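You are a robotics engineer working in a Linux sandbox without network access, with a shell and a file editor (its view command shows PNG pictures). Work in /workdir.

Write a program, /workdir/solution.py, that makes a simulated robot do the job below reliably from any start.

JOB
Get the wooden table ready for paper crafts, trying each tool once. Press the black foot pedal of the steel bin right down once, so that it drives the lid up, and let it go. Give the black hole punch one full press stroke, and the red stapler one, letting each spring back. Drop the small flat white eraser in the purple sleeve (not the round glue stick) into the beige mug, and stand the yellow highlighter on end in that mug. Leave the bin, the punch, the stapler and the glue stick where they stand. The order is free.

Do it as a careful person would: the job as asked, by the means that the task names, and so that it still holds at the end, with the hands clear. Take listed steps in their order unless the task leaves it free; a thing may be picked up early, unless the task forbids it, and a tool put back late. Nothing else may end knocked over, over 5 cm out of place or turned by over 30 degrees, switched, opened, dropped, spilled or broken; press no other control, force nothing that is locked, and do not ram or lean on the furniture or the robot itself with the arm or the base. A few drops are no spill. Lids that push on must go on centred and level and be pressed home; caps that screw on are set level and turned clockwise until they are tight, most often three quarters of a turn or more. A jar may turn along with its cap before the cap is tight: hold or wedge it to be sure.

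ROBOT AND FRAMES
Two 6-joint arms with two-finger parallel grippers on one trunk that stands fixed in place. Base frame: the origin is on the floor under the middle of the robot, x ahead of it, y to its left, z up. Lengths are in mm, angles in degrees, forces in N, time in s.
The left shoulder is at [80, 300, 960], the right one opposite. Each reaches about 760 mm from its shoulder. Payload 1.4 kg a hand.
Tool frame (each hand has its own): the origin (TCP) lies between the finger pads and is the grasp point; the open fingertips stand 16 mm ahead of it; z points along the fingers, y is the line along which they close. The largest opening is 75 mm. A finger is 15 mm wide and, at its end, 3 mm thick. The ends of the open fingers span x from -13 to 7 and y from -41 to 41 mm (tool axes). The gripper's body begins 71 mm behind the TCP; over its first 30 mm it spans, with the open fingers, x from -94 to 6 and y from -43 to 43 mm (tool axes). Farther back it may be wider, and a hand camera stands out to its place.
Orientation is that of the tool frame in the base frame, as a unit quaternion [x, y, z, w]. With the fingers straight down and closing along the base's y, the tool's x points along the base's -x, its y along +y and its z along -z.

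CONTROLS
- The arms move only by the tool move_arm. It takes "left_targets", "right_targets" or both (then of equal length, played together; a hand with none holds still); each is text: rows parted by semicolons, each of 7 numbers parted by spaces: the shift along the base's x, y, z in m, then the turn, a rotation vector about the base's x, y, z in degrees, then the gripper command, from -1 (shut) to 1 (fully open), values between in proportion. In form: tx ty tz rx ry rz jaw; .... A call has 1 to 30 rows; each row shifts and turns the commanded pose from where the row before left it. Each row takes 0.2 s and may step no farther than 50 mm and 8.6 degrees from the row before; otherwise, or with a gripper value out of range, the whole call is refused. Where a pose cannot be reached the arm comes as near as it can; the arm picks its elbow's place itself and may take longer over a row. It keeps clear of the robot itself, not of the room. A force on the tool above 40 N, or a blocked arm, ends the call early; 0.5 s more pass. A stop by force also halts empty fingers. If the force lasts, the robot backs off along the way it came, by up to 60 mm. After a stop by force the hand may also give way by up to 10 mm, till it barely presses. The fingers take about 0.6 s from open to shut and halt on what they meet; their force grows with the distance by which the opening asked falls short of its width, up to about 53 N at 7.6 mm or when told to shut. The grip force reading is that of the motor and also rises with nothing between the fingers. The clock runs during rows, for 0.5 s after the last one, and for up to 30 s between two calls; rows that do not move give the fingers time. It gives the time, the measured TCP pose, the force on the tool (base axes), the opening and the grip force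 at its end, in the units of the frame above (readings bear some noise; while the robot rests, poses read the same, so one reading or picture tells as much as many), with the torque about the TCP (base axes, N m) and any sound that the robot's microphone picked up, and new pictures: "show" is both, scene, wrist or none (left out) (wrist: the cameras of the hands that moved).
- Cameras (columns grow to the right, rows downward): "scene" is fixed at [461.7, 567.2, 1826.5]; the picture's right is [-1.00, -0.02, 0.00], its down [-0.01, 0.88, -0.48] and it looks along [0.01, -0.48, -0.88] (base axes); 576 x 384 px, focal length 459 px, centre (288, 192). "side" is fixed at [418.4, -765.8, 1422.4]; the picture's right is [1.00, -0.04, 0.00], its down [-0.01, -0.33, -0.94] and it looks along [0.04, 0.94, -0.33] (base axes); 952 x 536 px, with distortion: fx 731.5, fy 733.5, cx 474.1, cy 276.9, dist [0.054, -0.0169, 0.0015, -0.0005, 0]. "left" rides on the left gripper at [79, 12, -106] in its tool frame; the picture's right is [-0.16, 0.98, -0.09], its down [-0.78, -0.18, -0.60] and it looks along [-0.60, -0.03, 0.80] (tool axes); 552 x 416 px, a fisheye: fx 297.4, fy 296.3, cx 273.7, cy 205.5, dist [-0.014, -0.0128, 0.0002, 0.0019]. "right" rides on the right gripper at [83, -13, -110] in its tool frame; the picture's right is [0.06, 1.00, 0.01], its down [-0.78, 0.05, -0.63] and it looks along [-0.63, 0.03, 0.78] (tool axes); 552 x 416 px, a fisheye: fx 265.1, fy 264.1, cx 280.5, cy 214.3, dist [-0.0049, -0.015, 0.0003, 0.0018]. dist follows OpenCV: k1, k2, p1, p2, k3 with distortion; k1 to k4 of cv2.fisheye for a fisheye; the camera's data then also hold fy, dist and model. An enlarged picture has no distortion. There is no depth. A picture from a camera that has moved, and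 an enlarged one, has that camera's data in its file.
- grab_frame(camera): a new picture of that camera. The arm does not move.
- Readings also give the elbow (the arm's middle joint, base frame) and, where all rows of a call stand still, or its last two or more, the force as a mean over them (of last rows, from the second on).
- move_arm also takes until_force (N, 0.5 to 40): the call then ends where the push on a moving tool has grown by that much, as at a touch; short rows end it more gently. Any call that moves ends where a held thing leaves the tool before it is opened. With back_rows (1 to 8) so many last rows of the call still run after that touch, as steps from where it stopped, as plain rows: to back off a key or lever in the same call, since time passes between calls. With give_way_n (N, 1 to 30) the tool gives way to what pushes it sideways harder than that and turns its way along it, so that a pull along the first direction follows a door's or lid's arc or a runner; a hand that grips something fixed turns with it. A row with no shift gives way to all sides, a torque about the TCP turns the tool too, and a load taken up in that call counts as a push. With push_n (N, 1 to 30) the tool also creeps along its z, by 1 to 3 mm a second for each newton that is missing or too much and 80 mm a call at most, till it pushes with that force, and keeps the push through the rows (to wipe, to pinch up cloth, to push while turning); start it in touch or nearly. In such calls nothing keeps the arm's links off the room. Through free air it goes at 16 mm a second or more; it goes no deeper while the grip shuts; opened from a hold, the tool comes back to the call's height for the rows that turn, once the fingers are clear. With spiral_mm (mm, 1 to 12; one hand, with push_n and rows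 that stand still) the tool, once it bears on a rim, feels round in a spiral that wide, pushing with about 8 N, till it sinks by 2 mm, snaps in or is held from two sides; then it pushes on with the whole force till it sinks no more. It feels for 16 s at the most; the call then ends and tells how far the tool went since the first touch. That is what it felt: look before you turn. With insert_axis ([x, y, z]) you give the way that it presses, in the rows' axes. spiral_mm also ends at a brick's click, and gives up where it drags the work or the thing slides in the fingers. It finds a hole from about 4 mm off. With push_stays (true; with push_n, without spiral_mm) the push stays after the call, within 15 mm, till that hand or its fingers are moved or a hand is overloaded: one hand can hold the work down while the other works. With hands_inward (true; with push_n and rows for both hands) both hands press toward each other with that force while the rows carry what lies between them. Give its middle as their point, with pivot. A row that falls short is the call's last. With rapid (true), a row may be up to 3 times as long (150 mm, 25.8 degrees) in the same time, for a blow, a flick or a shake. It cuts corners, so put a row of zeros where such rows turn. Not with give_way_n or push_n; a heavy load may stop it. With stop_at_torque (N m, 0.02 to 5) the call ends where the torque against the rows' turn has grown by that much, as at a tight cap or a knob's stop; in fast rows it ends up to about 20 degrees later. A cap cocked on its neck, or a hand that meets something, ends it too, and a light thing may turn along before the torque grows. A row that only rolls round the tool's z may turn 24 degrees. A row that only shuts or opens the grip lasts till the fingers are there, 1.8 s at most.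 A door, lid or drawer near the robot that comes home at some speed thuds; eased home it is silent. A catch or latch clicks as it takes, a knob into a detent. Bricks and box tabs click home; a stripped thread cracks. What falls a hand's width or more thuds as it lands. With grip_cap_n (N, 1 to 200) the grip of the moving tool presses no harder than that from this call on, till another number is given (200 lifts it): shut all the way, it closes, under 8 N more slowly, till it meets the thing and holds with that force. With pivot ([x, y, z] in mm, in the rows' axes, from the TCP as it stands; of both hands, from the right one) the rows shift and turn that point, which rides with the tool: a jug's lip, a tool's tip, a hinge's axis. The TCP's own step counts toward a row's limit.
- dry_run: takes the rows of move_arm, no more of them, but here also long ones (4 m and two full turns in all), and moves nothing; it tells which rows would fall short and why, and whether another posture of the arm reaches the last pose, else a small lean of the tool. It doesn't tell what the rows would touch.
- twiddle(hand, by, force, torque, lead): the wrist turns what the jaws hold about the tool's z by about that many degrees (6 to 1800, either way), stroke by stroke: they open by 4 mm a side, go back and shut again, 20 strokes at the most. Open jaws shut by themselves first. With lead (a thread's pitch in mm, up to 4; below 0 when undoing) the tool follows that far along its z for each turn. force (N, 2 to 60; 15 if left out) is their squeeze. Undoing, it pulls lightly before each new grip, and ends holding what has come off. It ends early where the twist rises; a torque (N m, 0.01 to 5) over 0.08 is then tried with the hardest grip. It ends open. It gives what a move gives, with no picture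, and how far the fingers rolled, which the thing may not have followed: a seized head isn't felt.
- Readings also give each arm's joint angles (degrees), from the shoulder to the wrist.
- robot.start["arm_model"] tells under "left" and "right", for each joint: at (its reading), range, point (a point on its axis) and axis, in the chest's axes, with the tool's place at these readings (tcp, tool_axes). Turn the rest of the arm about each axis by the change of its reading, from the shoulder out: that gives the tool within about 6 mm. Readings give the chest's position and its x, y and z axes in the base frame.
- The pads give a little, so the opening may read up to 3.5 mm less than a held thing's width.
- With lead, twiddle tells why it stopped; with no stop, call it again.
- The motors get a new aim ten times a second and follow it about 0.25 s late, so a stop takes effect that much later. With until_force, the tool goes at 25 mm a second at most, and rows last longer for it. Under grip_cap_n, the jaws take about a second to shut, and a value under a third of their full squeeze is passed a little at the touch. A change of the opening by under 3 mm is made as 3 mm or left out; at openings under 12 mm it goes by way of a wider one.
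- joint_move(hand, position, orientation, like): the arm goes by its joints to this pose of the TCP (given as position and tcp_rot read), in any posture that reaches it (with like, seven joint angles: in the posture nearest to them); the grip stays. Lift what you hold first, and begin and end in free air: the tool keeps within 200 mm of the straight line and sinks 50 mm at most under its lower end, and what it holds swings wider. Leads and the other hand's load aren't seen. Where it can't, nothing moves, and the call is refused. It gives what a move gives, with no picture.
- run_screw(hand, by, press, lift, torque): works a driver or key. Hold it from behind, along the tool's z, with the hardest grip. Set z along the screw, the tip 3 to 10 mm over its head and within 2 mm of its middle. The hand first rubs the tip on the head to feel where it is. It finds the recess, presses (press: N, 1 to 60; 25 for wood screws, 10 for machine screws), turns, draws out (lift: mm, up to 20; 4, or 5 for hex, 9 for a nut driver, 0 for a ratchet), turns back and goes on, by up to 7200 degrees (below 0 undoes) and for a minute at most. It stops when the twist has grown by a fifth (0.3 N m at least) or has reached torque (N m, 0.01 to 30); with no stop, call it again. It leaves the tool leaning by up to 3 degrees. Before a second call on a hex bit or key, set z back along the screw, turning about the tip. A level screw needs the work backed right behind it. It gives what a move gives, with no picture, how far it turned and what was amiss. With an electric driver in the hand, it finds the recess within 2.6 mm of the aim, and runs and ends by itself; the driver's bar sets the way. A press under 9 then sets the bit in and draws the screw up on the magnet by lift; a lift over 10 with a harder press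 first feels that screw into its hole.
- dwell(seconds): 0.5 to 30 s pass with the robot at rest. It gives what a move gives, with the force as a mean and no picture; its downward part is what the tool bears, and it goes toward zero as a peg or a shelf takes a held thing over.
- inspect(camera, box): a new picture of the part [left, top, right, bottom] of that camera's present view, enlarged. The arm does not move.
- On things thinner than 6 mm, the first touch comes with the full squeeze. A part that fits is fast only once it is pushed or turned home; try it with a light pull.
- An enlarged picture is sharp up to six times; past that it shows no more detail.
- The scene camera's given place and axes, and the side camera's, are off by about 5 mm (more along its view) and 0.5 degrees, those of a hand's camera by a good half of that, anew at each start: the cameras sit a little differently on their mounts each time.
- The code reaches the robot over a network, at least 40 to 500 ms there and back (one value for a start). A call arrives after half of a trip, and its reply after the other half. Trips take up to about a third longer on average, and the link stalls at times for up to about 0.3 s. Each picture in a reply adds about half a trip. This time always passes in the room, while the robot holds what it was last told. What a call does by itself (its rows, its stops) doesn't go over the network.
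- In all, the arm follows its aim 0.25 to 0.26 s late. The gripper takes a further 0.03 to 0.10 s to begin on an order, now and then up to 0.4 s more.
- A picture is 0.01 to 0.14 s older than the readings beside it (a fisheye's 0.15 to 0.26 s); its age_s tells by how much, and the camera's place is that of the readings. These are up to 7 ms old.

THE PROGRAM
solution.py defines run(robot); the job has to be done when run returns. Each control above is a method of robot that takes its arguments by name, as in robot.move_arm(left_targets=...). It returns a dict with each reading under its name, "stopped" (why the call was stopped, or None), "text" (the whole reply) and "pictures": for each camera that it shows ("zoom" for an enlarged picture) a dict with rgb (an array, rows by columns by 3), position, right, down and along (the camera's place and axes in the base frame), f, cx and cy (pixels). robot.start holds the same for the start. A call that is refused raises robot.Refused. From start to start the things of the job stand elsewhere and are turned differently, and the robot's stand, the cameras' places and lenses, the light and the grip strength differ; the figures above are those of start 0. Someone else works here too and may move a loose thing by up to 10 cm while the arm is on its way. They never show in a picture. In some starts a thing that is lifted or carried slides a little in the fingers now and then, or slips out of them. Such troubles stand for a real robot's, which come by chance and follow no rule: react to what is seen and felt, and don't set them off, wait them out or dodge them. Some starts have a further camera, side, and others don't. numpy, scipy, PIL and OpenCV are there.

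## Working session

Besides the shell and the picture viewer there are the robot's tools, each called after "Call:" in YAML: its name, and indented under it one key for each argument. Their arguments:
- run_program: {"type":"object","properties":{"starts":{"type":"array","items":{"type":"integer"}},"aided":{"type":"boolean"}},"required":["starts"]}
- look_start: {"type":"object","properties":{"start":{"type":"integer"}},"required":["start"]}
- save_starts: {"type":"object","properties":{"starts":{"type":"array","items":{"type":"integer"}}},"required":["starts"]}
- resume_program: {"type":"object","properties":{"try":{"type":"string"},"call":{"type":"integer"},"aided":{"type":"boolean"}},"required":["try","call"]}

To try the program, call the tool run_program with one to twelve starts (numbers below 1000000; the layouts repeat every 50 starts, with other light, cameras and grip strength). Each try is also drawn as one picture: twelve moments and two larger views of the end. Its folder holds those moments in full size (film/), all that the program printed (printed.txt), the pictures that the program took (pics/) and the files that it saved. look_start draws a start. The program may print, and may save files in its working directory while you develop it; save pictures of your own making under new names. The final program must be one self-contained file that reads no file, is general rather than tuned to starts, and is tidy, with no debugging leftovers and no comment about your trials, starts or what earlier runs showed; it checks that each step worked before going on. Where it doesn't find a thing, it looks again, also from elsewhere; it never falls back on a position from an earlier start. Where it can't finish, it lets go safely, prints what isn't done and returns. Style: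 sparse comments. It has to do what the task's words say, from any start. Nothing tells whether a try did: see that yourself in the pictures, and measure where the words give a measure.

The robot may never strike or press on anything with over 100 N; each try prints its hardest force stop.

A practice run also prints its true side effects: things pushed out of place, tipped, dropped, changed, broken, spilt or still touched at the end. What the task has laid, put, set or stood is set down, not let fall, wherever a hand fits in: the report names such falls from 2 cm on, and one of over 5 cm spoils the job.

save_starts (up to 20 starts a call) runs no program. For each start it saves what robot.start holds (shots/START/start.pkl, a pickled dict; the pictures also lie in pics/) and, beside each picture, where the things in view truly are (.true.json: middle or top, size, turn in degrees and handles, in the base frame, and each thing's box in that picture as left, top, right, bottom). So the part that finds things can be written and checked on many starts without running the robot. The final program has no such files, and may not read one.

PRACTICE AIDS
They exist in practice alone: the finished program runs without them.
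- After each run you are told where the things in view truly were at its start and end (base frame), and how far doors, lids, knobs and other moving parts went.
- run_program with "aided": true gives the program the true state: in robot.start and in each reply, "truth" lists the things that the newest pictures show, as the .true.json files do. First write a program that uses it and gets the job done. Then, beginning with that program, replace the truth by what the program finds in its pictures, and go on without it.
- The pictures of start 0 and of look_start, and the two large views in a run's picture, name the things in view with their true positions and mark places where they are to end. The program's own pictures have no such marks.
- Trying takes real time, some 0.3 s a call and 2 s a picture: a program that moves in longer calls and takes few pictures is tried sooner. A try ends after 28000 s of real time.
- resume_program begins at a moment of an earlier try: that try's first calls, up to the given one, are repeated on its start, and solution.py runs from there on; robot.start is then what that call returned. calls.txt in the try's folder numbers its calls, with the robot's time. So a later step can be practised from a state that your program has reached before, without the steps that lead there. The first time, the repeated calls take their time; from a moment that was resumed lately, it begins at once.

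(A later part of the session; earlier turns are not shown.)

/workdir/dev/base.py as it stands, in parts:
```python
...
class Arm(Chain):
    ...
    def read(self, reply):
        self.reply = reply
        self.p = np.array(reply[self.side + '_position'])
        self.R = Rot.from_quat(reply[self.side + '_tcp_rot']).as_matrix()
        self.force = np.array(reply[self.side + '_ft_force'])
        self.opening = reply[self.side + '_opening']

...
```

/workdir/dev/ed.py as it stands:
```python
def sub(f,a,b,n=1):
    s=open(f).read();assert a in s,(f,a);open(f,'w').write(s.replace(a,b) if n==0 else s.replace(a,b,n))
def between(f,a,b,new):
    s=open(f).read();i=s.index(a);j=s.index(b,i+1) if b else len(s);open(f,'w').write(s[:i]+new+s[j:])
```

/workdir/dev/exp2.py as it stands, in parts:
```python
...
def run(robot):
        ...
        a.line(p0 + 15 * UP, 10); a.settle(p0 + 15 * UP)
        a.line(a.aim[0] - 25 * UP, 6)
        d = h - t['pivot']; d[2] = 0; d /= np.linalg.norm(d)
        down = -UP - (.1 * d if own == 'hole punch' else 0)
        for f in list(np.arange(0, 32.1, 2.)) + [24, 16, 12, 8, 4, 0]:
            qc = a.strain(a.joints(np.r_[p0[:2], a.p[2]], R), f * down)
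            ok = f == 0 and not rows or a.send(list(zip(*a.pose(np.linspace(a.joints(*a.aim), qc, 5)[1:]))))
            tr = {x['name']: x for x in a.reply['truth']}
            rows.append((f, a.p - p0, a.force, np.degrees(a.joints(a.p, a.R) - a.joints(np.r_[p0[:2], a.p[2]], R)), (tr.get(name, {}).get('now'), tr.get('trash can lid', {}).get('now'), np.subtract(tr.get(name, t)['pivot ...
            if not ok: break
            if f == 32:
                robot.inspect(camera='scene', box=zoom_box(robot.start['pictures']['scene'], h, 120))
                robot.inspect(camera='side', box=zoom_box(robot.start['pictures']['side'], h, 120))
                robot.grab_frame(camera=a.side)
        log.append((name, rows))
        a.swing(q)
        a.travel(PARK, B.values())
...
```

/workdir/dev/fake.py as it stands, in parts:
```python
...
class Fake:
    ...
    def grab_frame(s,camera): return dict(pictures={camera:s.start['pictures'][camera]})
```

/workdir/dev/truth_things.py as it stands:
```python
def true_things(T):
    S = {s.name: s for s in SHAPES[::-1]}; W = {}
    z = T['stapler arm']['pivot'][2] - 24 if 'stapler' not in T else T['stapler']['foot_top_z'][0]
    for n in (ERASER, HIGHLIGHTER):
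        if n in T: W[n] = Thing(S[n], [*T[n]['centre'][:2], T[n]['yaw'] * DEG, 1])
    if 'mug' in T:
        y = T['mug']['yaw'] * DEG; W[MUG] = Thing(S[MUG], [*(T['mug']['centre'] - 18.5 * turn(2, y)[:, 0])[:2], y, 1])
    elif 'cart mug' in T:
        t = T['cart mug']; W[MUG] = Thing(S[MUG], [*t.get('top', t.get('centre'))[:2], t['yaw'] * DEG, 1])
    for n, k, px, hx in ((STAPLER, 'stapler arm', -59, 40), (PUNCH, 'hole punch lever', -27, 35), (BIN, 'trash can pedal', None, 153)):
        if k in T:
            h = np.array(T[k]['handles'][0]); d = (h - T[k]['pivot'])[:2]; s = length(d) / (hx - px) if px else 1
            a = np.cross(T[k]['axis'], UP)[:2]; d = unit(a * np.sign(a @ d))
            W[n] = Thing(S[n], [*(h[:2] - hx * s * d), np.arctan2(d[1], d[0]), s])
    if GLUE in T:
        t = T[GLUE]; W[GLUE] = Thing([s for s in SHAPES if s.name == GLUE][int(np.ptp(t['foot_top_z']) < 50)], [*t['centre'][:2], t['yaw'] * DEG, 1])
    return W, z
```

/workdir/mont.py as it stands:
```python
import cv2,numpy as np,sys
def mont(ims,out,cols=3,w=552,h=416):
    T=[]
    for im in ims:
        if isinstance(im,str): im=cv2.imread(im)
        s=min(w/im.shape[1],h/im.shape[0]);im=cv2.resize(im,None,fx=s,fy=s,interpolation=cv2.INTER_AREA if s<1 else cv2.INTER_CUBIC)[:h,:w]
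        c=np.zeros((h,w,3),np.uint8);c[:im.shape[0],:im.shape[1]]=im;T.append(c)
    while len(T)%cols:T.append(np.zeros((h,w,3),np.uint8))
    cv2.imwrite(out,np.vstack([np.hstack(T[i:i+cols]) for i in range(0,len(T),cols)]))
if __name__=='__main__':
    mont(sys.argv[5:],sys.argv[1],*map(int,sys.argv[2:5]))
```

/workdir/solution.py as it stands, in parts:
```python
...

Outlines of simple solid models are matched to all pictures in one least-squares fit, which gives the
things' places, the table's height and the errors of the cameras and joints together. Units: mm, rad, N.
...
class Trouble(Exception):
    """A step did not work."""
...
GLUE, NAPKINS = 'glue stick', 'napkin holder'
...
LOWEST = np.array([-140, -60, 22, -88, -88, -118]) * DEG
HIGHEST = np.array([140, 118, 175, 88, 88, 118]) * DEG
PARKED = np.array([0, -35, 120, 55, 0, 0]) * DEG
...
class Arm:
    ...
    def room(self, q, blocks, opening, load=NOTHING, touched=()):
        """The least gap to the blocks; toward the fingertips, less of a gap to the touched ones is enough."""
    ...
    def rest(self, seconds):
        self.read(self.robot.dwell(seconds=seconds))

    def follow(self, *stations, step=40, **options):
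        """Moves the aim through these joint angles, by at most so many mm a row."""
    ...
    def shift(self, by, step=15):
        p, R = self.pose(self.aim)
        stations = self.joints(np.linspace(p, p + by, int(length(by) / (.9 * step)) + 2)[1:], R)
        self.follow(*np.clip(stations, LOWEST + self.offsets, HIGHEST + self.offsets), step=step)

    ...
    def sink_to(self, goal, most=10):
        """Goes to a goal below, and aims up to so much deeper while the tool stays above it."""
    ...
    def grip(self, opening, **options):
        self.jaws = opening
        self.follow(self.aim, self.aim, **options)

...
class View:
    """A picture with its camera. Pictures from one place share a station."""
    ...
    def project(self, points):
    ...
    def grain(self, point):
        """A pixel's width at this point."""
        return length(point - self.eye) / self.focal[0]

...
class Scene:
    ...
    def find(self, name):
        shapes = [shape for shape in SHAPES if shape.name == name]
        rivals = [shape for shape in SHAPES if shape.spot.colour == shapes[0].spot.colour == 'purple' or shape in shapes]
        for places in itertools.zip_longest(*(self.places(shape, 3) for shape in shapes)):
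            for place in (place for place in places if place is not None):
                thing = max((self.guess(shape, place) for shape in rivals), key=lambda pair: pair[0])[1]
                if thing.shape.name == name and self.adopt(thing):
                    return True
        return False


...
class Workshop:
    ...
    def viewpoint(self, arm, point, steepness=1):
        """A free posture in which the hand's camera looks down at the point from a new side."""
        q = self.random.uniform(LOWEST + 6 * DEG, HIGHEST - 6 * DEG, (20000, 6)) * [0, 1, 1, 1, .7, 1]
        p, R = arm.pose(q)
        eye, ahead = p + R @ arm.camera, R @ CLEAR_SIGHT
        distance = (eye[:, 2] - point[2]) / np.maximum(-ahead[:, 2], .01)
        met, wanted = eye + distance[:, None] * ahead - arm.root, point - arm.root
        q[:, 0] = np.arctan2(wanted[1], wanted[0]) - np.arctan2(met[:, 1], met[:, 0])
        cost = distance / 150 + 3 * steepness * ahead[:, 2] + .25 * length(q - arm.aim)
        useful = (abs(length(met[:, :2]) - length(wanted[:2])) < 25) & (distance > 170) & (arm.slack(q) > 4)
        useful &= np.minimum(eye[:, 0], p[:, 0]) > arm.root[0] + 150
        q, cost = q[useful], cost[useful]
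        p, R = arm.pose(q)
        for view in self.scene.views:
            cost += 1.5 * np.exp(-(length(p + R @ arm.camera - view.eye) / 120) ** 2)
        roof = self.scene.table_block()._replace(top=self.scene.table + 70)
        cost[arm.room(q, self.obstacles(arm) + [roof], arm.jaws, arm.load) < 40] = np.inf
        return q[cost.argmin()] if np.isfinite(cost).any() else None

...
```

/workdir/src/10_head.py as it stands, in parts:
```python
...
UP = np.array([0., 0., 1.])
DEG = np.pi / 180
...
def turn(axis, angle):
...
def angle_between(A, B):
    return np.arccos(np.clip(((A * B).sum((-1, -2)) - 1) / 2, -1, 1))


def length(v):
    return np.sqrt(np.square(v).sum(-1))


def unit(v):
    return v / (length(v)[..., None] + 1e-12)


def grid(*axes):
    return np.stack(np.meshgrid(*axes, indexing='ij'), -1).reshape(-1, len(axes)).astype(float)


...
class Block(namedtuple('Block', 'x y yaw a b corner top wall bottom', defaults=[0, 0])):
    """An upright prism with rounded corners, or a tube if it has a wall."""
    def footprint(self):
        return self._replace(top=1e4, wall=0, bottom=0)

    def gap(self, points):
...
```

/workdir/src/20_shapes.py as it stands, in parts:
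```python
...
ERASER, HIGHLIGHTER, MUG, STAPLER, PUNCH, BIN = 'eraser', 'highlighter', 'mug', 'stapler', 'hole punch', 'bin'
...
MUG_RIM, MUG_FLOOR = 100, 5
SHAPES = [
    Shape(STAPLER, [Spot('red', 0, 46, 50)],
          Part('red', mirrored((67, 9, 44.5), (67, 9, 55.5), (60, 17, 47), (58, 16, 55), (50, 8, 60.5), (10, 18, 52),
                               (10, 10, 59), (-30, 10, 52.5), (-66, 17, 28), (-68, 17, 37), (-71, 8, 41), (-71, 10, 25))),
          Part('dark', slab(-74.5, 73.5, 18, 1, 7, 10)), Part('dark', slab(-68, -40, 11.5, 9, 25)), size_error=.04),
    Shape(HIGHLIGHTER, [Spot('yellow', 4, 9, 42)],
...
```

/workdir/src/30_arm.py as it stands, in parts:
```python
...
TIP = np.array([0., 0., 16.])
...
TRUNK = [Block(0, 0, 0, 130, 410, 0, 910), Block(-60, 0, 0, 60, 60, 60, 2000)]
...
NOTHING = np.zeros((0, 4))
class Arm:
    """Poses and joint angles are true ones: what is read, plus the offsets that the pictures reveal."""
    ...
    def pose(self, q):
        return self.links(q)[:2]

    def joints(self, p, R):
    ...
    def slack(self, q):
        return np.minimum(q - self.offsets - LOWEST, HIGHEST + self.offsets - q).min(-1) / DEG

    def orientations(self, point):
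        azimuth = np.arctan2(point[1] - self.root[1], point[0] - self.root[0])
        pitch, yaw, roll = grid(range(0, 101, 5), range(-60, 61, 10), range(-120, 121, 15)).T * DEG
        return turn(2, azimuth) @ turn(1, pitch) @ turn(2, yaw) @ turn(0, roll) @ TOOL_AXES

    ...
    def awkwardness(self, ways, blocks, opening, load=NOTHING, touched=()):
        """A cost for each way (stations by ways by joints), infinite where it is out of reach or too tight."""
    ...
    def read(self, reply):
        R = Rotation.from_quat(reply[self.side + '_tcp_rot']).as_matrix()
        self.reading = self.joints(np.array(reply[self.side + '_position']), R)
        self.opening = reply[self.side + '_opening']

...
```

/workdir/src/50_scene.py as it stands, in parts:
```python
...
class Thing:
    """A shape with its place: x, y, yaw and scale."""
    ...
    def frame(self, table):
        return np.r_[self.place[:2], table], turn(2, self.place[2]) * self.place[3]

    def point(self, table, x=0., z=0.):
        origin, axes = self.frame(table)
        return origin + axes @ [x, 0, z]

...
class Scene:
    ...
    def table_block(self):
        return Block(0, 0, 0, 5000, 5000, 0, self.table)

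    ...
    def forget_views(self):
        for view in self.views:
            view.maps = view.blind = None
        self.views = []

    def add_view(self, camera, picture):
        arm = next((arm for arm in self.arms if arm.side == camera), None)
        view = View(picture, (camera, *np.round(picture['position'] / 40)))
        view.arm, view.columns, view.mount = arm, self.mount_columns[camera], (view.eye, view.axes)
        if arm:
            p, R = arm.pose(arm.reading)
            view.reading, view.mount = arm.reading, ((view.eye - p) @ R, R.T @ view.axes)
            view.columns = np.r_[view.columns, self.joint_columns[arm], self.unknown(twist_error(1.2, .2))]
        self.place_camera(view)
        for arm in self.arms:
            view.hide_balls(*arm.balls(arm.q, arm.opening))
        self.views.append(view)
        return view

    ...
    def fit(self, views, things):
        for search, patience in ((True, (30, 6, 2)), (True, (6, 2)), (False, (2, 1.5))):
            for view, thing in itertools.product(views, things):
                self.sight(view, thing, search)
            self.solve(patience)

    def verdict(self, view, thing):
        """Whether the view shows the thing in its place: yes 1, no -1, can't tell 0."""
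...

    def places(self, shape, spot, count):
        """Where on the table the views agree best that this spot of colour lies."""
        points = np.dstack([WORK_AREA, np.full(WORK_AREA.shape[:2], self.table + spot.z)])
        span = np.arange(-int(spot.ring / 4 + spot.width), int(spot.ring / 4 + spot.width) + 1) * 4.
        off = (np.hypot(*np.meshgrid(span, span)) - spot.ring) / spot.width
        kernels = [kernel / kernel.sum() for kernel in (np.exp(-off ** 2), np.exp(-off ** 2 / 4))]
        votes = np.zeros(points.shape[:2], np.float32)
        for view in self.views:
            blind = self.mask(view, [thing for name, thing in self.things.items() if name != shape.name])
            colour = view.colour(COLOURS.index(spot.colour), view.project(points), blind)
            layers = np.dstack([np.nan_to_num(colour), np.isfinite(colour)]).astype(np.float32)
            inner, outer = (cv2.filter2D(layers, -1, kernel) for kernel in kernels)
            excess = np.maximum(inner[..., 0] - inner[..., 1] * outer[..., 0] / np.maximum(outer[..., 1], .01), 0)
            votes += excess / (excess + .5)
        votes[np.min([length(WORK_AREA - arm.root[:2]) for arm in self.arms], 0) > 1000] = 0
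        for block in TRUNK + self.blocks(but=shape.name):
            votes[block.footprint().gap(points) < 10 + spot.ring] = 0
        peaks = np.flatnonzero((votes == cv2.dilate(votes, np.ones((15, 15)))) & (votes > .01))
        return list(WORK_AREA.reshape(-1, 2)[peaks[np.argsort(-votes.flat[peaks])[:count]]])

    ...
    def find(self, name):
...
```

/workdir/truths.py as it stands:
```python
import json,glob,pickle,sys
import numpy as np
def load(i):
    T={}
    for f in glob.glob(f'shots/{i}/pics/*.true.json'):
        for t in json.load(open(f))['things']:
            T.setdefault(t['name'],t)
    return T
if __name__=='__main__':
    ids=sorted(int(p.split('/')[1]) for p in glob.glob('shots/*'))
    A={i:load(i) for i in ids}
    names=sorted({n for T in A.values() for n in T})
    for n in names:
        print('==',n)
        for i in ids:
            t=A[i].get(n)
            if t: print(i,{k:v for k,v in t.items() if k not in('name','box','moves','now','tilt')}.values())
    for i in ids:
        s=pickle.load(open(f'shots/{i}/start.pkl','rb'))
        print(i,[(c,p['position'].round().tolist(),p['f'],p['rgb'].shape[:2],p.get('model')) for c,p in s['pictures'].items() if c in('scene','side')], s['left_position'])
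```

```bash
cd /workdir && cat > src/55_plans.py <<'E'
# Choosing how the hands go about each step.

Size = namedtuple('Size', 'length width height')
Lever = namedtuple('Lever', 'spots z stroke slant force')
SIZES = {ERASER: Size(62, 22, 12), HIGHLIGHTER: Size(122, 17, 17)}
LEVERS = {BIN: Lever([(155, 0), (155, -24), (155, 24)], 44, 28, 0, 26),
          PUNCH: Lever([(31, 0), (33, -30), (33, 30)], 66, 19, .1, 26),
          STAPLER: Lever([(48, 0)], 60, 17, 0, 26)}
GRASP_PLAY, RELEASE_PLAY = 28, 16
END_GRIP = {ERASER: 0, HIGHLIGHTER: 38}


class Plan(namedtuple('Plan', 'cost arm thing offsets turns hold direct', defaults=[None] * 5 + [True])):
    """Tool poses about a thing, from where the hand waits to where it acts."""

    def goal(self, table):
        return self.thing.point(table) + self.offsets[-1]

    def way(self, table):
        return self.arm.joints(self.thing.point(table) + self.offsets, self.turns)


class Hold(namedtuple('Hold', 'name middle angle')):
    """Where a thing lies between the fingers: its middle in the tool frame, and its axis from x toward z."""

    @property
    def axis(self):
        return turn(1, -self.angle)[:, 0]

    def balls(self):
        size = SIZES[self.name]
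        centres = self.middle + np.linspace(-.5, .5, 8)[:, None] * (size.length - size.width) * self.axis
        return np.c_[centres, np.full(8, size.width / 2 + 1)]


def tilt(R):
    return np.arccos(np.clip(-R[..., 2, 2], -1, 1)) / DEG


def cheapest(plans):
    return min(plans, key=lambda plan: plan.cost, default=Plan(np.inf))


def pinches(name, insets, leans, banks, skews):
    """Ways to pinch a lying thing with the fingertips on the table, in its frame: poses, holds and their costs."""
    size = SIZES[name]
    flip, inset, lean, bank, skew = grid((0, 180), insets, leans, banks, skews).T
    R = turn(2, (flip + skew) * DEG) @ turn(0, bank * DEG) @ turn(1, -lean * DEG) @ turn(0, np.pi)
    tips = grid((-5, 3), (-size.width / 2 - 3, size.width / 2 + 3), TIP[2:])
    depth = (size.height / 2 + (R[:, 2] @ tips.T).min(1)) / R[:, 2, 2]
    p = size.height / 2 * UP - inset[:, None] * turn(2, flip * DEG)[:, :, 0] - depth[:, None] * R[:, :, 2]
    offsets = p + np.multiply.outer([60, 22, 0], unit(UP - R[:, :, 2]))
    middles = depth[:, None] * UP + inset[:, None] * turn(1, -lean * DEG)[:, :, 0]
    holds = [Hold(name, middle, angle) for middle, angle in zip(middles, lean * DEG)]
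    return offsets, R, holds, bank ** 2 / 12 + skew ** 2 / 16 + lean ** 2 / 150


class Planner:
    def __init__(self, scene):
        self.scene = scene
        self.on_table = []

    def obstacles(self, arm, but=None):
        blocks = TRUNK + self.scene.blocks(but)
        blocks += [Block(other.root[0] + 80, other.root[1], 0, 230, 70, 50, 2000)
                   for other in self.scene.arms if other is not arm]
        if BIN not in self.scene.things:
            blocks.append(Block(*arm.root[:2], 0, 5000, 5000, 5000, 2000, 5000 - 410))
        return blocks

    def press(self, name):
        scene, thing, lever = self.scene, self.scene.things[name], LEVERS[name]
        origin, axes = thing.frame(scene.table)
        handle, *rest = thing.blocks(scene.table)
        plans = []
        for arm, (x, y) in itertools.product(scene.arms, lever.spots):
            spot = axes @ [x, y, lever.z]
            R = arm.orientations(origin + spot)
            R = R[tilt(R) < 78]
            p = spot + 3 * UP - R @ (TIP - [0, 0, 3])
            offsets = np.array([p + 30 * UP - 35 * R[:, :, 2], p + 14 * UP, p, p - (lever.stroke + 8) * UP])
            ways = arm.joints(origin + offsets, R)
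            strained = arm.strained(ways[-1], -lever.force * UP)
            blocks = self.obstacles(arm, name) + [block for block in rest if block.top > handle.top]
            cost = arm.awkwardness(ways, blocks, 0, touched=[scene.table_block()])
            cost += arm.awkwardness(ways[2:3], [], 0, touched=[handle._replace(top=scene.table + spot[2] - 5)]) / 2
            cost += tilt(R) / 2 + angle_between(arm.pose(strained)[1], R) / DEG + abs(y) / 4
            cost[arm.slack(strained) < 1] = np.inf
            i = cost.argmin()
            plans.append(Plan(cost[i], arm, thing, offsets[:3, i], R[i]))
        return cheapest(plans)

    def pinch_costs(self, arm, name, places, offsets, R, play):
        """How awkward each pinch is for the thing lying at each place."""
        yaws = turn(2, places[:, 2])
        origins = np.c_[places[:, :2], np.full(len(places), self.scene.table)]
        ways = arm.joints(origins[:, None] + np.einsum('pij,snj->spni', yaws, offsets), yaws[:, None] @ R)
        cost = arm.awkwardness(ways.reshape(len(offsets), -1, 6), self.obstacles(arm, name), SIZES[name].width + play,
                               touched=[self.scene.table_block()])
        return cost.reshape(len(places), len(R))

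    def grasps(self, name, insets, leans):
        """The best grasp for each arm and lean."""
        thing = self.scene.things[name]
        for arm, lean in itertools.product(self.scene.arms, leans):
            offsets, R, holds, cost = pinches(name, insets, [lean], range(-40, 41, 5), range(-20, 21, 10))
            cost += self.pinch_costs(arm, name, thing.place[None], offsets, R, GRASP_PLAY)[0]
            i = cost.argmin()
            if np.isfinite(cost[i]):
                yield Plan(cost[i], arm, thing, offsets[:, i], R[i], holds[i])

    def pick(self, name, detour):
        """A grasp to take the thing to the mug or, if that is worth the detour, to lay it more handily first."""
        plans = [plan._replace(cost=plan.cost + self.deliver(plan.arm, plan.hold).cost)
                 for plan in self.grasps(name, [END_GRIP[name]], range(-40, 41, 10))]
        if cheapest(plans).cost > detour + 30:
            insets = np.array([0, -1, 1]) * SIZES[name].length / 4
            plans += [plan._replace(cost=plan.cost / 2 + self.lay(plan.arm, plan.hold).cost + detour, direct=False)
                      for plan in sorted(self.grasps(name, insets, range(-40, 41, 10)), key=lambda plan: plan.cost)[:4]]
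        return cheapest(plans)

    def lay(self, arm, hold):
        """Lays the held thing down among the other things, where it can be taken up well for the mug."""
        name, scene = hold.name, self.scene
        hull = ConvexHull(np.array(self.on_table))
        places = grid(*(np.arange(low, high, 25) for low, high in zip(hull.min_bound, hull.max_bound)),
                      np.arange(0, 180, 20) * DEG)
        along = np.multiply.outer(np.linspace(-.5, .5, 5) * SIZES[name].length, turn(2, places[:, 2])[:, :, 0])
        points = np.c_[places[:, :2], np.full(len(places), scene.table)] + along
        inside = (points[1:4, :, :2] @ hull.equations[:, :2].T + hull.equations[:, 2]).max((0, 2)) < 5
        free = np.min([block.footprint().gap(points) for block in scene.blocks(but=name)], (0, 1)) > 35
        places = places[inside & free & (length(places[:, :2] - arm.root[:2]) < 620)]
        if not len(places):
            return Plan(np.inf)
        afterwards = np.full(len(places), 500.)
        for other, lean in itertools.product(scene.arms, (-20, 0, 10, 20, 30)):
            offsets, R, holds, cost = pinches(name, [END_GRIP[name]], [lean], (-20, -10, 0, 10, 20), [0])
            cost += self.deliver(other, holds[2]).cost
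            if np.isfinite(cost).any():
                cost = cost + self.pinch_costs(other, name, places, offsets, R, GRASP_PLAY)
                afterwards = np.minimum(afterwards, cost.min(1))
        inset = hold.middle[0] / np.cos(hold.angle)
        offsets, R, _, cost = pinches(name, [inset], [hold.angle / DEG], range(-40, 41, 10), [0])
        distance = length(places[:, :2] - (scene.things[name].place if name in scene.things else arm.pose(arm.q)[0])[:2])
        cost = cost / 4 + self.pinch_costs(arm, name, places, offsets, R, GRASP_PLAY) / 2
        cost += (afterwards + distance / 15)[:, None]
        place, i = np.unravel_index(cost.argmin(), cost.shape)
        yaw = turn(2, places[place, 2])
        return Plan(cost[place, i], arm, Thing(None, [*places[place], 1]), offsets[:, i] @ yaw.T, yaw @ R[i], hold)

    def deliver(self, arm, hold):
        return self.drop(arm, hold) if hold.name == ERASER else self.stand(arm, hold)

    def drop(self, arm, hold):
        """Holds the eraser as deep in the mug as the fingers fit."""
        R = arm.orientations(self.scene.things[MUG].point(self.scene.table))
        waiting = (MUG_RIM + 40 + 25 * abs(R[:, 2] @ hold.axis))[:, None] * UP
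        plans = []
        for depth in (24, 12, 0, -12, -24):
            offsets = np.linspace(waiting, (MUG_RIM - depth) * UP, 3) - R @ hold.middle
            plans.append(self.into_mug(arm, hold, offsets, np.array([R] * 3), 24 - depth + tilt(R) / 4, hold.balls()))
        return cheapest(plans)

    def stand(self, arm, hold):
        """Holds the highlighter upright in the mug with its end on the floor; far out, the hand tips on its way."""
        mug, size = self.scene.things[MUG].point(self.scene.table), SIZES[HIGHLIGHTER]
        R = arm.orientations(mug)
        R = R[R[:, 2] @ hold.axis < -np.cos(33 * DEG)]
        axis = R @ hold.axis
        lean = np.arccos(np.minimum(-axis[:, 2], 1))
        foot = (MUG_FLOOR + size.width / 2 * np.sin(lean))[:, None] * UP + 42 * axis * [1, 1, 0]
        heights = np.array([1, .7, .4, .12, 0])
        plans = []
        for tipping in (0, 15):
            turns = Rotation.from_rotvec(np.outer(heights * tipping * DEG, unit(np.cross(mug - arm.root, UP))))
            turns = turns.as_matrix()[:, None] @ R
            offsets = foot + heights[:, None, None] * (MUG_RIM + 22) * UP - turns @ (hold.middle + size.length / 2 * hold.axis)
            plans.append(self.into_mug(arm, hold, offsets, turns, (lean / DEG) ** 2 / 15 + tipping / 2, NOTHING))
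        return cheapest(plans)

    def into_mug(self, arm, hold, offsets, turns, cost, load):
        if not len(cost):
            return Plan(np.inf)
        mug = self.scene.things[MUG]
        ways = arm.joints(mug.point(self.scene.table) + offsets[[0, -1]], turns[[0, -1]])
        blocks = self.obstacles(arm, hold.name) + [self.scene.table_block()]
        cost = cost + arm.awkwardness(ways, blocks, SIZES[hold.name].width + RELEASE_PLAY, load)
        i = cost.argmin()
        return Plan(cost[i], arm, mug, offsets[:, i], turns[:, i], hold)


E
cat > dev/ptest.py <<'E'
exec(open('dev/lab.py').read())
def RR(p): return np.reshape(p.turns,(-1,3,3))[-1]
def desc(p): return f"{p.arm.side[0]}{p.cost:.0f}/t{tilt(RR(p)):.0f}" if np.isfinite(p.cost) else 'NONE'
for i in map(int,sys.argv[1:]):
    r=types.SimpleNamespace(start=pickle.load(open(f'shots/{i}/start.pkl','rb')));arms=[Arm(r,s) for s in('left','right')];sc=Scene(arms)
    sc.things,sc.state[0]=true_things(load(i));pl=Planner(sc);o=[];t=time.time()
    if MUG not in sc.things: sc.things[MUG]=Thing(SHAPES[3],[251,813,162*DEG,1])
    for th in sc.things.values():
        og,ax=th.frame(0);pl.on_table+=list((og+np.vstack([p.corners for p in th.shape.parts])@ax.T)[:,:2])
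    for n in LEVERS: o.append(n[:3]+':'+desc(pl.press(n)))
    for n in SIZES:
      for k in range(3):
        p=pl.pick(n,40+60*k)
        if not np.isfinite(p.cost): o.append(n[:3]+':NONE');break
        s=f"{n[:3]}:{desc(p)} b{np.arcsin(abs(RR(p)[2,1]))/DEG:.0f} l{p.hold.angle/DEG:.0f}>"
        if p.direct:
            d=pl.deliver(p.arm,p.hold)
            o.append(s+desc(d)+(f" h{(d.offsets[-1]+RR(d)@p.hold.middle)[2]:.0f}" if n==ERASER else f" lean{np.arccos(min(1,-RR(d)[2]@p.hold.axis))/DEG:.0f}"));break
        d=pl.lay(p.arm,p.hold);o.append(s+f'lay{length(d.thing.place[:2]-sc.things[n].place[:2]):.0f}');sc.things[n].place=d.thing.place
      del sc.things[n]
    print(i,*o,f'{time.time()-t:.0f}s',sep=' | ',flush=True)
E
(python3 dev/ptest.py 0 1 2 4 8 10 11 13 14 > /tmp/a & python3 dev/ptest.py 20 22 25 26 29 30 36 37 > /tmp/b; wait; cat /tmp/a /tmp/b)
```

```text
0 | bin:r74/t41 | hol:l70/t51 | sta:l50/t30 | era:l46/t20 b0 l-20>l44/t40 h100 | hig:l32/t30 b0 l30>l4/t55 lean5 | 4s
1 | bin:r72/t46 | hol:l128/t75 | sta:r63/t45 | era:l78/t22 b10 l20>l54/t65 h112 | hig:l55/t21 b5 l20>l19/t60 lean10 | 8s
2 | bin:l67/t52 | hol:l59/t40 | sta:l37/t25 | era:l50/t22 b10 l-20>l36/t25 h88 | hig:l67/t31 b10 l30>l3/t55 lean5 | 7s
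4 | bin:r41/t27 | hol:r54/t35 | sta:r30/t20 | era:l45/t5 b5 l0>l37/t35 h100 | hig:l82/t30 b0 l-30>lay249 | hig:r17/t30 b0 l30>r4/t55 lean5 | 10s
8 | bin:r55/t25 | hol:l83/t60 | sta:l51/t35 | era:l63/t14 b10 l-10>l49/t50 h100 | hig:l101/t31 b10 l-30>lay229 | hig:l26/t30 b5 l30>l11/t55 lean5 | 7s
10 | bin:r42/t25 | hol:l70/t50 | sta:l38/t25 | era:l53/t21 b5 l-20>l43/t40 h100 | hig:l65/t20 b0 l-20>lay10 | hig:l17/t30 b0 l30>l4/t55 lean5 | 9s
11 | bin:l106/t45 | hol:l75/t55 | sta:l42/t25 | era:l44/t11 b5 l-10>l39/t40 h100 | hig:l77/t21 b5 l-20>lay174 | hig:l16/t30 b0 l30>l4/t55 lean5 | 7s
13 | bin:r38/t22 | hol:r79/t45 | sta:r44/t30 | era:r58/t20 b0 l-20>r54/t65 h112 | hig:l63/t20 b0 l-20>lay32 | hig:l17/t30 b0 l30>l4/t55 lean5 | 8s
14 | bin:r63/t35 | hol:l82/t61 | sta:r44/t30 | era:l58/t21 b5 l-20>l49/t50 h100 | hig:l72/t20 b0 l-20>lay57 | hig:l21/t20 b0 l20>l12/t60 lean10 | 7s
20 | bin:r57/t35 | hol:l97/t61 | sta:l67/t45 | era:l61/t21 b5 l-20>l54/t65 h112 | hig:l83/t21 b5 l-20>lay97 | hig:l29/t20 b0 l20>l19/t60 lean10 | 4s
22 | bin:r43/t22 | hol:r100/t56 | sta:r64/t45 | era:l54/t30 b0 l-30>l46/t45 h100 | hig:l94/t40 b5 l-40>lay53 | hig:l26/t31 b10 l30>l3/t55 lean5 | 5s
25 | bin:r59/t44 | hol:l63/t40 | sta:l41/t25 | era:l42/t5 b5 l0>l37/t30 h100 | hig:l65/t20 b0 l-20>lay20 | hig:l16/t30 b0 l30>l4/t55 lean5 | 10s
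26 | bin:r69/t45 | hol:NONE | sta:r67/t45 | era:r81/t40 b0 l-40>r68/t80 h124 | hig:l123/t28 b20 l20>l45/t70 lean0 | 6s
29 | bin:r52/t27 | hol:r82/t50 | sta:r51/t35 | era:l54/t30 b0 l-30>l46/t45 h100 | hig:l117/t40 b5 l-40>lay306 | hig:l30/t30 b0 l30>l4/t55 lean5 | 6s
30 | bin:r71/t40 | hol:l102/t65 | sta:r69/t50 | era:l67/t30 b5 l-30>l56/t65 h112 | hig:l73/t30 b0 l30>l21/t60 lean0 | 4s
36 | bin:r50/t28 | hol:l141/t70 | sta:r77/t55 | era:l72/t22 b10 l20>l54/t65 h112 | hig:l26/t30 b5 l30>l11/t55 lean5 | 9s
37 | bin:r48/t27 | hol:l77/t55 | sta:l60/t40 | era:l53/t10 b10 l0>l39/t40 h100 | hig:l82/t20 b0 l-20>lay282 | hig:l17/t30 b0 l30>l4/t55 lean5 | 8s
```

```bash
cd /workdir && cat > src/60_job.py <<'E'
# The job.

NEEDED = [STAPLER, HIGHLIGHTER, ERASER, MUG, PUNCH, BIN]
CLEAR_SIGHT = unit(np.array([-.42, 0, .9]))
GRIP_FORCE = 30
MOST_LAG = 33 * DEG


class Workshop:
    def __init__(self, robot):
        self.robot = robot
        self.arms = [Arm(robot, side) for side in ('left', 'right')]
        self.scene = Scene(self.arms)
        self.planner = Planner(self.scene)
        self.fixed = [camera for camera in ('scene', 'side') if camera in robot.start['pictures']]
        self.random = np.random.default_rng(0)

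    def travel(self, arm, goal):
        for other in self.arms:
            if other is not arm:
                self.park(other)
        arm.travel(goal, self.planner.obstacles(arm) + [self.scene.table_block()])

    def park(self, arm):
        if length(arm.command - PARKED) > .01:
            arm.travel(PARKED + arm.offsets, self.planner.obstacles(arm) + [self.scene.table_block()])

    # Looking.

    def picture(self, camera):
        view = self.scene.add_view(camera, self.robot.grab_frame(camera=camera)['pictures'][camera])
        self.scene.fit([view], self.scene.things.values())
        return view

    def close_ups(self, point, radius):
        views = []
        for camera in self.fixed:
            whole = View(self.robot.start['pictures'][camera], None)
            size, pixel = np.array([whole.width, whole.height]), whole.project(point)
            if (pixel > 0).all() and (pixel < size).all():
                half = np.minimum(radius / whole.grain(point) * size / whole.height, size / 2)
                centre = np.clip(pixel, half, size - half)
                reply = self.robot.inspect(camera=camera, box=np.r_[centre - half, centre + half].astype(int).tolist())
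                views.append(self.scene.add_view(camera, reply['pictures']['zoom']))
        self.scene.fit(views, self.scene.things.values())
        return views

    def viewpoint(self, arm, point, steepness):
        """A free posture in which the hand's camera looks down at the point from a new side."""
        q = self.random.uniform(LOWEST + 6 * DEG, HIGHEST - 6 * DEG, (30000, 6)) * [0, 1, 1, 1, .7, 1]
        p, R = arm.pose(q)
        eye, ahead = p + R @ arm.camera, R @ CLEAR_SIGHT
        distance = (eye[:, 2] - point[2]) / np.maximum(-ahead[:, 2], .01)
        met, wanted = eye + distance[:, None] * ahead - arm.root, point - arm.root
        q[:, 0] = np.arctan2(wanted[1], wanted[0]) - np.arctan2(met[:, 1], met[:, 0])
        cost = distance / 200 + 3 * steepness * ahead[:, 2] + .25 * length(q - arm.aim)
        useful = (abs(length(met[:, :2]) - length(wanted[:2])) < 25) & (distance > 190) & (arm.slack(q) > 4)
        useful &= np.minimum(eye[:, 0], p[:, 0]) > arm.root[0] + 150
        q, cost = q[useful], cost[useful]
        p, R = arm.pose(q)
        for view in self.scene.views:
            cost += 1.5 * np.exp(-(length(p + R @ arm.camera - view.eye) / 120) ** 2)
        roof = self.scene.table_block()._replace(top=self.scene.table + 80)
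        cost[arm.room(q, self.planner.obstacles(arm) + [roof], arm.jaws, arm.load) < 40] = np.inf
        return q[cost.argmin()] if np.isfinite(cost).any() else arm.aim

    def glance(self, arm):
        arm.rest(.6)
        return self.picture(arm.side)

    def look_at(self, arm, point, steepness=1):
        self.travel(arm, self.viewpoint(arm, point, steepness))
        return self.glance(arm)

    def arms_near(self, point):
        nearest, other = sorted(self.arms, key=lambda arm: length(point - arm.root))
        busy = [arm for arm in self.arms if len(arm.load)]
        return busy or [nearest] + [other] * int(length(point - other.root) < 850)

    def survey(self):
        scene = self.scene
        for arm in self.arms:
            arm.shift(max(1010 - arm.pose(arm.aim)[0][2], 1) * UP, 40)
            arm.follow(PARKED)
        for camera in self.fixed:
            self.picture(camera)
        spots = [place for name in NEEDED[:4] for _, _, place in scene.leads(name, 1)]
        middle = np.r_[np.median(spots or [[500, 0]], axis=0), scene.table]
        leftward = unit(np.cross(UP, middle))
        looks = [(arm, middle) for arm in self.arms_near(middle)]
        looks += [(self.arms_near(middle + d * leftward)[0], middle + d * leftward) for d in (-300, -150, 150)]
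        for arm, point in sorted(looks, key=lambda look: look[0].side, reverse=True):
            self.look_at(arm, point)
        missing = [name for name in NEEDED if not scene.find(name)]
        for name in missing[::-1]:
            self.search(name)
        for name in (GLUE, NAPKINS):
            scene.find(name)
        scene.fit(scene.views, scene.things.values())
        for thing in scene.things.values():
            origin, axes = thing.frame(scene.table)
            self.planner.on_table += [(origin + axes @ corner)[:2] for part in thing.shape.parts for corner in part.corners]

    def search(self, name, near=None):
        """Looks for a thing from more and more places."""
        scene = self.scene
        for attempt in range(7):
            leads = [place for _, _, place in scene.leads(name, 2)]
            if near is not None and attempt < 3:
                place = near[:2]
            elif leads and attempt % 3 < 2:
                place = leads[attempt // 3 % len(leads)]
            else:
                place = self.arms[attempt % 2].root[:2] + 500 * turn(2, self.random.uniform(-.9, .9))[:2, 0]
            point = np.r_[place, scene.table]
            arms = self.arms_near(point)
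            self.look_at(arms[attempt % 2 % len(arms)], point)
            if attempt in (0, 3):
                self.close_ups(point, 200)
            if scene.find(name):
                return True
        return False

    def locate(self, name, near=None):
        if name not in self.scene.things and not self.scene.find(name) and not self.search(name, near):
            raise Trouble(f'the {name} is not to be seen')

    def look_afresh(self, arm):
        self.scene.forget_views()
        return [self.glance(arm)] + [self.picture(camera) for camera in self.fixed]

    def all_in_place(self, arm, name):
        """Checks from where the hand waits that nothing has been moved, and finds again what has."""
        scene = self.scene
        scene.forget_views()
        self.glance(arm)
        self.picture(self.fixed[0])
        if scene.votes(name) < 1 or min(map(scene.votes, scene.things)) < 0:
            for camera in self.fixed[1:]:
                self.picture(camera)
        in_place = True
        for other, thing in list(scene.things.items()):
            if scene.votes(other) < (other == name):
                del scene.things[other]
                if other == name:
                    self.locate(name, thing.place)
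                    in_place = False
                elif scene.find(other):
                    in_place &= length(scene.things[other].place[:2] - thing.place[:2]) < 8
                else:
                    scene.things[other] = thing
        return in_place

    # Acting.

    def approach(self, name, make_plan, opening=None):
        for _ in range(4):
            self.locate(name)
            plan = make_plan()
            if not np.isfinite(plan.cost):
                raise Trouble(f'no hand can get at the {name}')
            if opening is not None:
                plan.arm.jaws = opening
            self.travel(plan.arm, plan.way(self.scene.table)[0])
            if self.all_in_place(plan.arm, name):
                return plan
        raise Trouble(f'the place of the {name} stays uncertain')

    def press(self, name):
        scene, lever = self.scene, LEVERS[name]
        plan = self.approach(name, lambda: self.planner.press(name), 0)
        arm, way, touch = plan.arm, plan.way(scene.table), plan.goal(scene.table)
        arm.follow(way[1], step=15)
        arm.sink_to(touch + 7 * UP, 0)
        arm.sink_to(touch - 2 * UP, 2)
        direction = -UP - lever.slant * turn(2, plan.thing.place[2])[:, 0]

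        def pressing(force, deeper=0):
            height = max(arm.pose(arm.q)[0][2] - deeper, touch[2] - lever.stroke - 25)
            return arm.strained(arm.joints(np.r_[touch[:2], height], plan.turns), force * direction)

        aims = [arm.aim]
        for force in np.linspace(6, lever.force, 9):
            if angle_between(arm.pose(pressing(force))[1], arm.pose(arm.q)[1]) > MOST_LAG:
                # An arm that ends a call this far behind its aim counts as blocked, so the rest goes in one call.
                peak = pressing(lever.force, 4)
                arm.follow(peak, peak, peak, peak, aims[-1], step=22)
                break
            aims.append(pressing(force))
            arm.follow(aims[-1], step=12)
        arm.rest(1)
        depth = touch[2] - arm.pose(arm.q)[0][2]
        arm.follow(*aims[-2::-2], aims[0], way[1], way[0], step=16)
        if depth < .8 * lever.stroke:
            raise Trouble(f'the {name} went down by only {depth:.0f} mm')

    def holds(self, arm, name):
        size = SIZES[name]
        return size.height - 6 < arm.opening < size.width + 5

    def grasp(self, plan):
        arm, name, way = plan.arm, plan.hold.name, plan.way(self.scene.table)
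        arm.follow(way[1], step=15)
        arm.sink_to(plan.goal(self.scene.table) - 2 * UP, 5)
        arm.grip(0, grip_cap_n=GRIP_FORCE)
        del self.scene.things[name]
        arm.load = plan.hold.balls()
        arm.follow(*way[-2::-1], step=15)
        if not self.holds(arm, name):
            raise Trouble(f'the grasp missed the {name}')

    def let_go(self, plan, deeper):
        arm, way = plan.arm, plan.way(self.scene.table)
        arm.follow(*way[:-1], step=15)
        if not self.holds(arm, plan.hold.name):
            raise Trouble(f'the {plan.hold.name} slipped out')
        arm.sink_to(plan.goal(self.scene.table) - deeper * UP, deeper)
        arm.grip(SIZES[plan.hold.name].width + RELEASE_PLAY)
        arm.load = NOTHING
        arm.follow(*way[-2::-1], step=12)

    def put_in_mug(self, name):
        scene, planner = self.scene, self.planner
        for detour in (50, 100, np.inf):
            self.locate(MUG)
            plan = self.approach(name, lambda: planner.pick(name, detour), SIZES[name].width + GRASP_PLAY)
            arm, hold = plan.arm, plan.hold
            self.grasp(plan)
            if plan.direct:
                break
            plan = planner.lay(arm, hold)
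            self.travel(arm, plan.way(scene.table)[0])
            self.let_go(plan, 2)
            self.look_afresh(arm)
            self.locate(name, plan.thing.place)
        plan = self.approach(MUG, lambda: planner.deliver(arm, hold))
        self.close_ups(arm.pose(arm.q)[0] - 40 * UP, 130)
        self.let_go(plan, 4 * (name == HIGHLIGHTER))
        self.look_at(arm, scene.things[MUG].point(scene.table, z=20), 4)
        self.close_ups(scene.things[MUG].point(scene.table, z=60), 110)


E
python3 - <<'E'
exec(open('/workdir/dev/ed.py').read())
sub('src/50_scene.py',"    def places(self","""    def votes(self, name):
        return sum(self.verdict(view, self.things[name]) for view in self.views)

    def places(self""")
E
cat > dev/logger.py <<'E'


import pickle, traceback
LOG = dict(views=[], truth={}, notes=[])
np.set_printoptions(precision=1, suppress=True, linewidth=190)
def note(*a):
    LOG['notes'].append(f"[{LOG.get('calls', 0)}|{len(LOG['views'])}] " + ' '.join(map(str, a)))
def hook(cls, name, before=None, after=None):
    f = getattr(cls, name)
    def g(*a, **k):
        if before: before(*a, **k)
        r = f(*a, **k)
        if after: after(r, *a, **k)
        return r
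    setattr(cls, name, g)
def _view(self, camera, picture):
    pic = dict(picture); pic['rgb'] = cv2.imencode('.png', picture['rgb'])[1]
    LOG['views'].append((camera, pic, [(a.reading.copy(), a.opening) for a in self.arms], dict(LOG['truth']), len(self.views), list(self.things), LOG.get('hold')))
hook(Scene, 'add_view', _view)
def _err(sc, n):
    try:
        W, z = true_things(LOG['truth']); d = sc.things[n].place - W[n].place
        return f'err({d[0]:.0f},{d[1]:.0f},{sc.table - z:.0f},{(d[2] / DEG + 180) % 360 - 180:.0f})'
    except KeyError: return ''
hook(Scene, 'find', None, lambda r, s, n, *a: note('find', n, r and s.things[n].place, _err(s, n)))
hook(Workshop, 'all_in_place', None, lambda r, s, a, n: note('in place', n, r, {k[:3]: s.scene.votes(k) for k in s.scene.things}, _err(s.scene, n)))
def _plan(p, s, n, *a):
    R = np.reshape(p.turns, (-1, 3, 3))[-1]; LOG['plan'] = p; LOG['scene'] = s.scene; LOG['hold'] = p.hold and tuple(p.hold)
    note('plan', n, p.arm.side, f'cost {p.cost:.0f} tilt {tilt(R):.0f} bank {np.arcsin(R[2, 1]) / DEG:.0f}', p.hold and round(p.hold.angle / DEG), p.direct, p.way(s.scene.table)[-1] / DEG)
hook(Workshop, 'approach', None, _plan)
def _moved(r, a, *x, **k):
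    p = LOG.get('plan')
    if not p or p.arm is not a: return
    P, R = a.pose(a.q); d = P - p.goal(LOG['scene'].table)
    if length(d) > 60: return
    n = p.thing.shape.name; T = LOG['truth']; key = {BIN: 'trash can pedal', PUNCH: 'hole punch lever', STAPLER: 'stapler arm'}.get(n)
    R0 = np.reshape(p.turns, (-1, 3, 3))[-1]
    extra = (T.get(key, {}).get('now'), T.get('trash can lid', {}).get('now') if n == BIN else '', f"F={LOG.get('force', 0):.0f}") if key else ()
    note('   at', d @ turn(2, p.thing.place[2]), f'rot {angle_between(R, R0) / DEG:.0f} lag {angle_between(R, a.pose(a.aim)[1]) / DEG:.0f} aimz {a.pose(a.aim)[0][2] - P[2]:.0f} open {a.opening}', LOG['last'].get(a.side + '_ft_force'), *extra, LOG['last'].get('sound', ''))
    LOG['force'] = 0
hook(Arm, 'follow', None, _moved)
hook(Arm, 'rest', None, _moved)
hook(Arm, 'strained', lambda a, q, f: LOG.update(force=-f[2] * (q.ndim == 1)))
hook(Trouble, '__init__', lambda s, *a: note('TROUBLE', *a))

class Spy:
    def __init__(s, r):
        s.r = r; s.start = r.start; s.Refused = r.Refused; s.note(r.start); LOG['start'] = r.start; LOG['calls'] = 0
    def note(s, reply):
        LOG['calls'] = LOG.get('calls', 0) + 1
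        for t in reply.get('truth') or []:
            o = LOG['truth'].get(t['name'])
            if o and 'size' in t and 'centre' in t and length(np.subtract(t['centre'], o['centre'])) > 4: note('      truth', t['name'], o['centre'], '->', t['centre'], t['yaw'], t['tilt'])
            LOG['truth'][t['name']] = t
        LOG['last'] = reply
        return reply
    def __getattr__(s, k):
        return lambda **kw: s.note(getattr(s.r, k)(**kw))

_run = run
def run(robot):
    try: _run(Spy(robot))
    except Exception: traceback.print_exc(limit=-3); note(traceback.format_exc())
    finally:
        LOG.pop('plan', 0); LOG.pop('scene', 0)
        pickle.dump(LOG, open('log.pkl', 'wb')); open('notes.txt', 'w').write('\n'.join(LOG['notes']) + '\n')
E
cat > src/70_run.py <<'E'
def run(robot):
    w = Workshop(robot)
    w.survey()
    for step, name in ((w.press, BIN), (w.press, PUNCH), (w.press, STAPLER), (w.put_in_mug, ERASER), (w.put_in_mug, HIGHLIGHTER)):
        try:
            step(name)
        except Trouble as trouble:
            print(trouble)
            if 'stopped' in str(trouble) or name in SIZES: return
    for arm in w.arms:
        w.park(arm)
E
cat > mk.sh <<'E'
#!/bin/sh
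cd /workdir
if [ "$1" = final ]; then cat src/*.py > solution.py; else cat src/*.py dev/truth_things.py dev/logger.py > solution.py; fi
python3 -c "import solution" && wc -l solution.py
E
chmod +x mk.sh; ./mk.sh
```

```text
1274 solution.py
```

Call:
run_program:
  starts: [0,14]
  aided: true

```text
start 0: the program ran to its end; ended at 180 s after 117 calls; force stops 0; side effects: cart mug was pushed out of place; picture: runs/009_start0/film.png
truly, at the start (base frame, mm): trash can pedal middle [644.0, -54.0, 939.0], turned to -0.0 degrees (shut 0.0, open 6.0); hole punch lever middle [677.0, 106.0, 954.0], turned to -0.0 degrees (shut 0.0, open 16.0); stapler arm middle [541.0, 18.0, 943.0], turned to -0.0 degrees (shut 0.0, open 9.0); eraser middle [484.0, 173.0, 906.0], turned -16.0 degrees; cart mug top [611.0, 245.0, 905.0], turned -121.0 degrees; highlighter middle [487.0, 368.0, 909.0], turned -131.0 degrees; mug middle [601.0, 229.0, 950.0], turned -121.0 degrees; stapler middle [541.0, 19.0, 917.0], turned -103.0 degrees; hole punch middle [683.0, 98.0, 918.0], turned -144.0 degrees
truly, at the end (base frame, mm): trash can pedal middle [643.0, -54.0, 939.0], turned to -0.0 degrees (shut 0.0, open 6.0); hole punch lever middle [675.0, 108.0, 954.0], turned to -0.0 degrees (shut 0.0, open 16.0); stapler arm middle [541.0, 18.0, 943.0], turned to -0.0 degrees (shut 0.0, open 9.0); eraser middle [697.0, 276.0, 911.0], turned -14.0 degrees; cart mug top [695.0, 281.0, 905.0], turned -133.0 degrees; highlighter middle [487.0, 368.0, 909.0], turned -131.0 degrees; mug middle [682.0, 268.0, 950.0], turned -133.0 degrees; glue stick middle [795.0, 289.0, 952.0], turned 134.0 degrees; hole punch middle [680.0, 100.0, 918.0], turned -145.0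 degrees; napkin holder middle [915.0, 149.0, 975.0], turned 81.0 degrees; stack of napkins middle [915.0, 149.0, 995.0], turned 81.0 degrees; stapler middle [541.0, 19.0, 917.0], turned -103.0 degrees
truly, parts that move: trash can pedal turns from 0 (shut) to 6 (open) degrees: -0 at the start, -0 to 6.5 on the way, -0 at the end; hole punch lever turns from 0 (shut) to 16 (open) degrees: -0 at the start, -0 to 7.2 on the way, -0 at the end; stapler arm turns from 0 (shut) to 9 (open) degrees: -0 at the start, -0 to 9 on the way, -0 at the end; trash can lid turns from 0 (shut) to 94 (open) degrees: -0 at the start, -0 to 26.9 on the way, -0 at the end
the left arm stopped (stopped in row 1 (left hand): the held thing left the tool; the commanded pose is now the measured one)

start 14: the program ran to its end; ended at 176 s after 94 calls; force stops 1, the hardest at 43 N; side effects: the hand isn't clear of highlighter; picture: runs/009_start14/film.png
truly, at the start (base frame, mm): trash can pedal middle [664.0, -172.0, 933.0], turned to -0.0 degrees (shut 0.0, open 6.0); hole punch lever middle [701.0, 5.0, 948.0], turned to -0.0 degrees (shut 0.0, open 16.0); stapler arm middle [542.0, -48.0, 934.0], turned to -0.0 degrees (shut 0.0, open 9.0); eraser middle [510.0, 134.0, 900.0], turned 121.0 degrees; cart mug top [635.0, 139.0, 899.0], turned -13.0 degrees; highlighter middle [548.0, 239.0, 902.0], turned -165.0 degrees; mug middle [652.0, 135.0, 944.0], turned -13.0 degrees; stapler middle [541.0, -47.0, 910.0], turned -54.0 degrees; trash can middle [737.0, -303.0, 1066.0], turned -151.0 degrees; hole punch middle [711.0, 4.0, 912.0], turned -95.0 degrees
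truly, at the end (base frame, mm): trash can pedal middle [664.0, -172.0, 933.0], turned to -0.0 degrees (shut 0.0, open 6.0); hole punch lever middle [702.0, 5.0, 948.0], turned to -0.0 degrees (shut 0.0, open 16.0); stapler arm middle [542.0, -48.0, 934.0], turned to -0.0 degrees (shut 0.0, open 9.0); eraser middle [510.0, 134.0, 900.0], turned 121.0 degrees; cart mug top [635.0, 139.0, 899.0], turned -13.0 degrees; highlighter middle [548.0, 239.0, 902.0], turned -165.0 degrees; mug middle [652.0, 135.0, 944.0], turned -13.0 degrees; stapler middle [541.0, -47.0, 910.0], turned -54.0 degrees; hole punch middle [712.0, 4.0, 912.0], turned -95.0 degrees; glue stick middle [849.0, 161.0, 941.0], turned 105.0 degrees
truly, parts that move: trash can pedal turns from 0 (shut) to 6 (open) degrees: -0 at the start, -0 to 6.5 on the way, -0 at the end; hole punch lever turns from 0 (shut) to 16 (open) degrees: -0 at the start, -0 to 16 on the way, -0 at the end; stapler arm turns from 0 (shut) to 9 (open) degrees: -0 at the start, -0 to 9 on the way, -0 at the end; trash can lid turns from 0 (shut) to 94 (open) degrees: -0 at the start, -0 to 14.2 on the way, -0 at the end
the left arm stopped (stopped in row 3 (left hand): the force on the tool passed its limit at 43 N (the readings are from after the stop); the commanded pose is now the measured one)
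```

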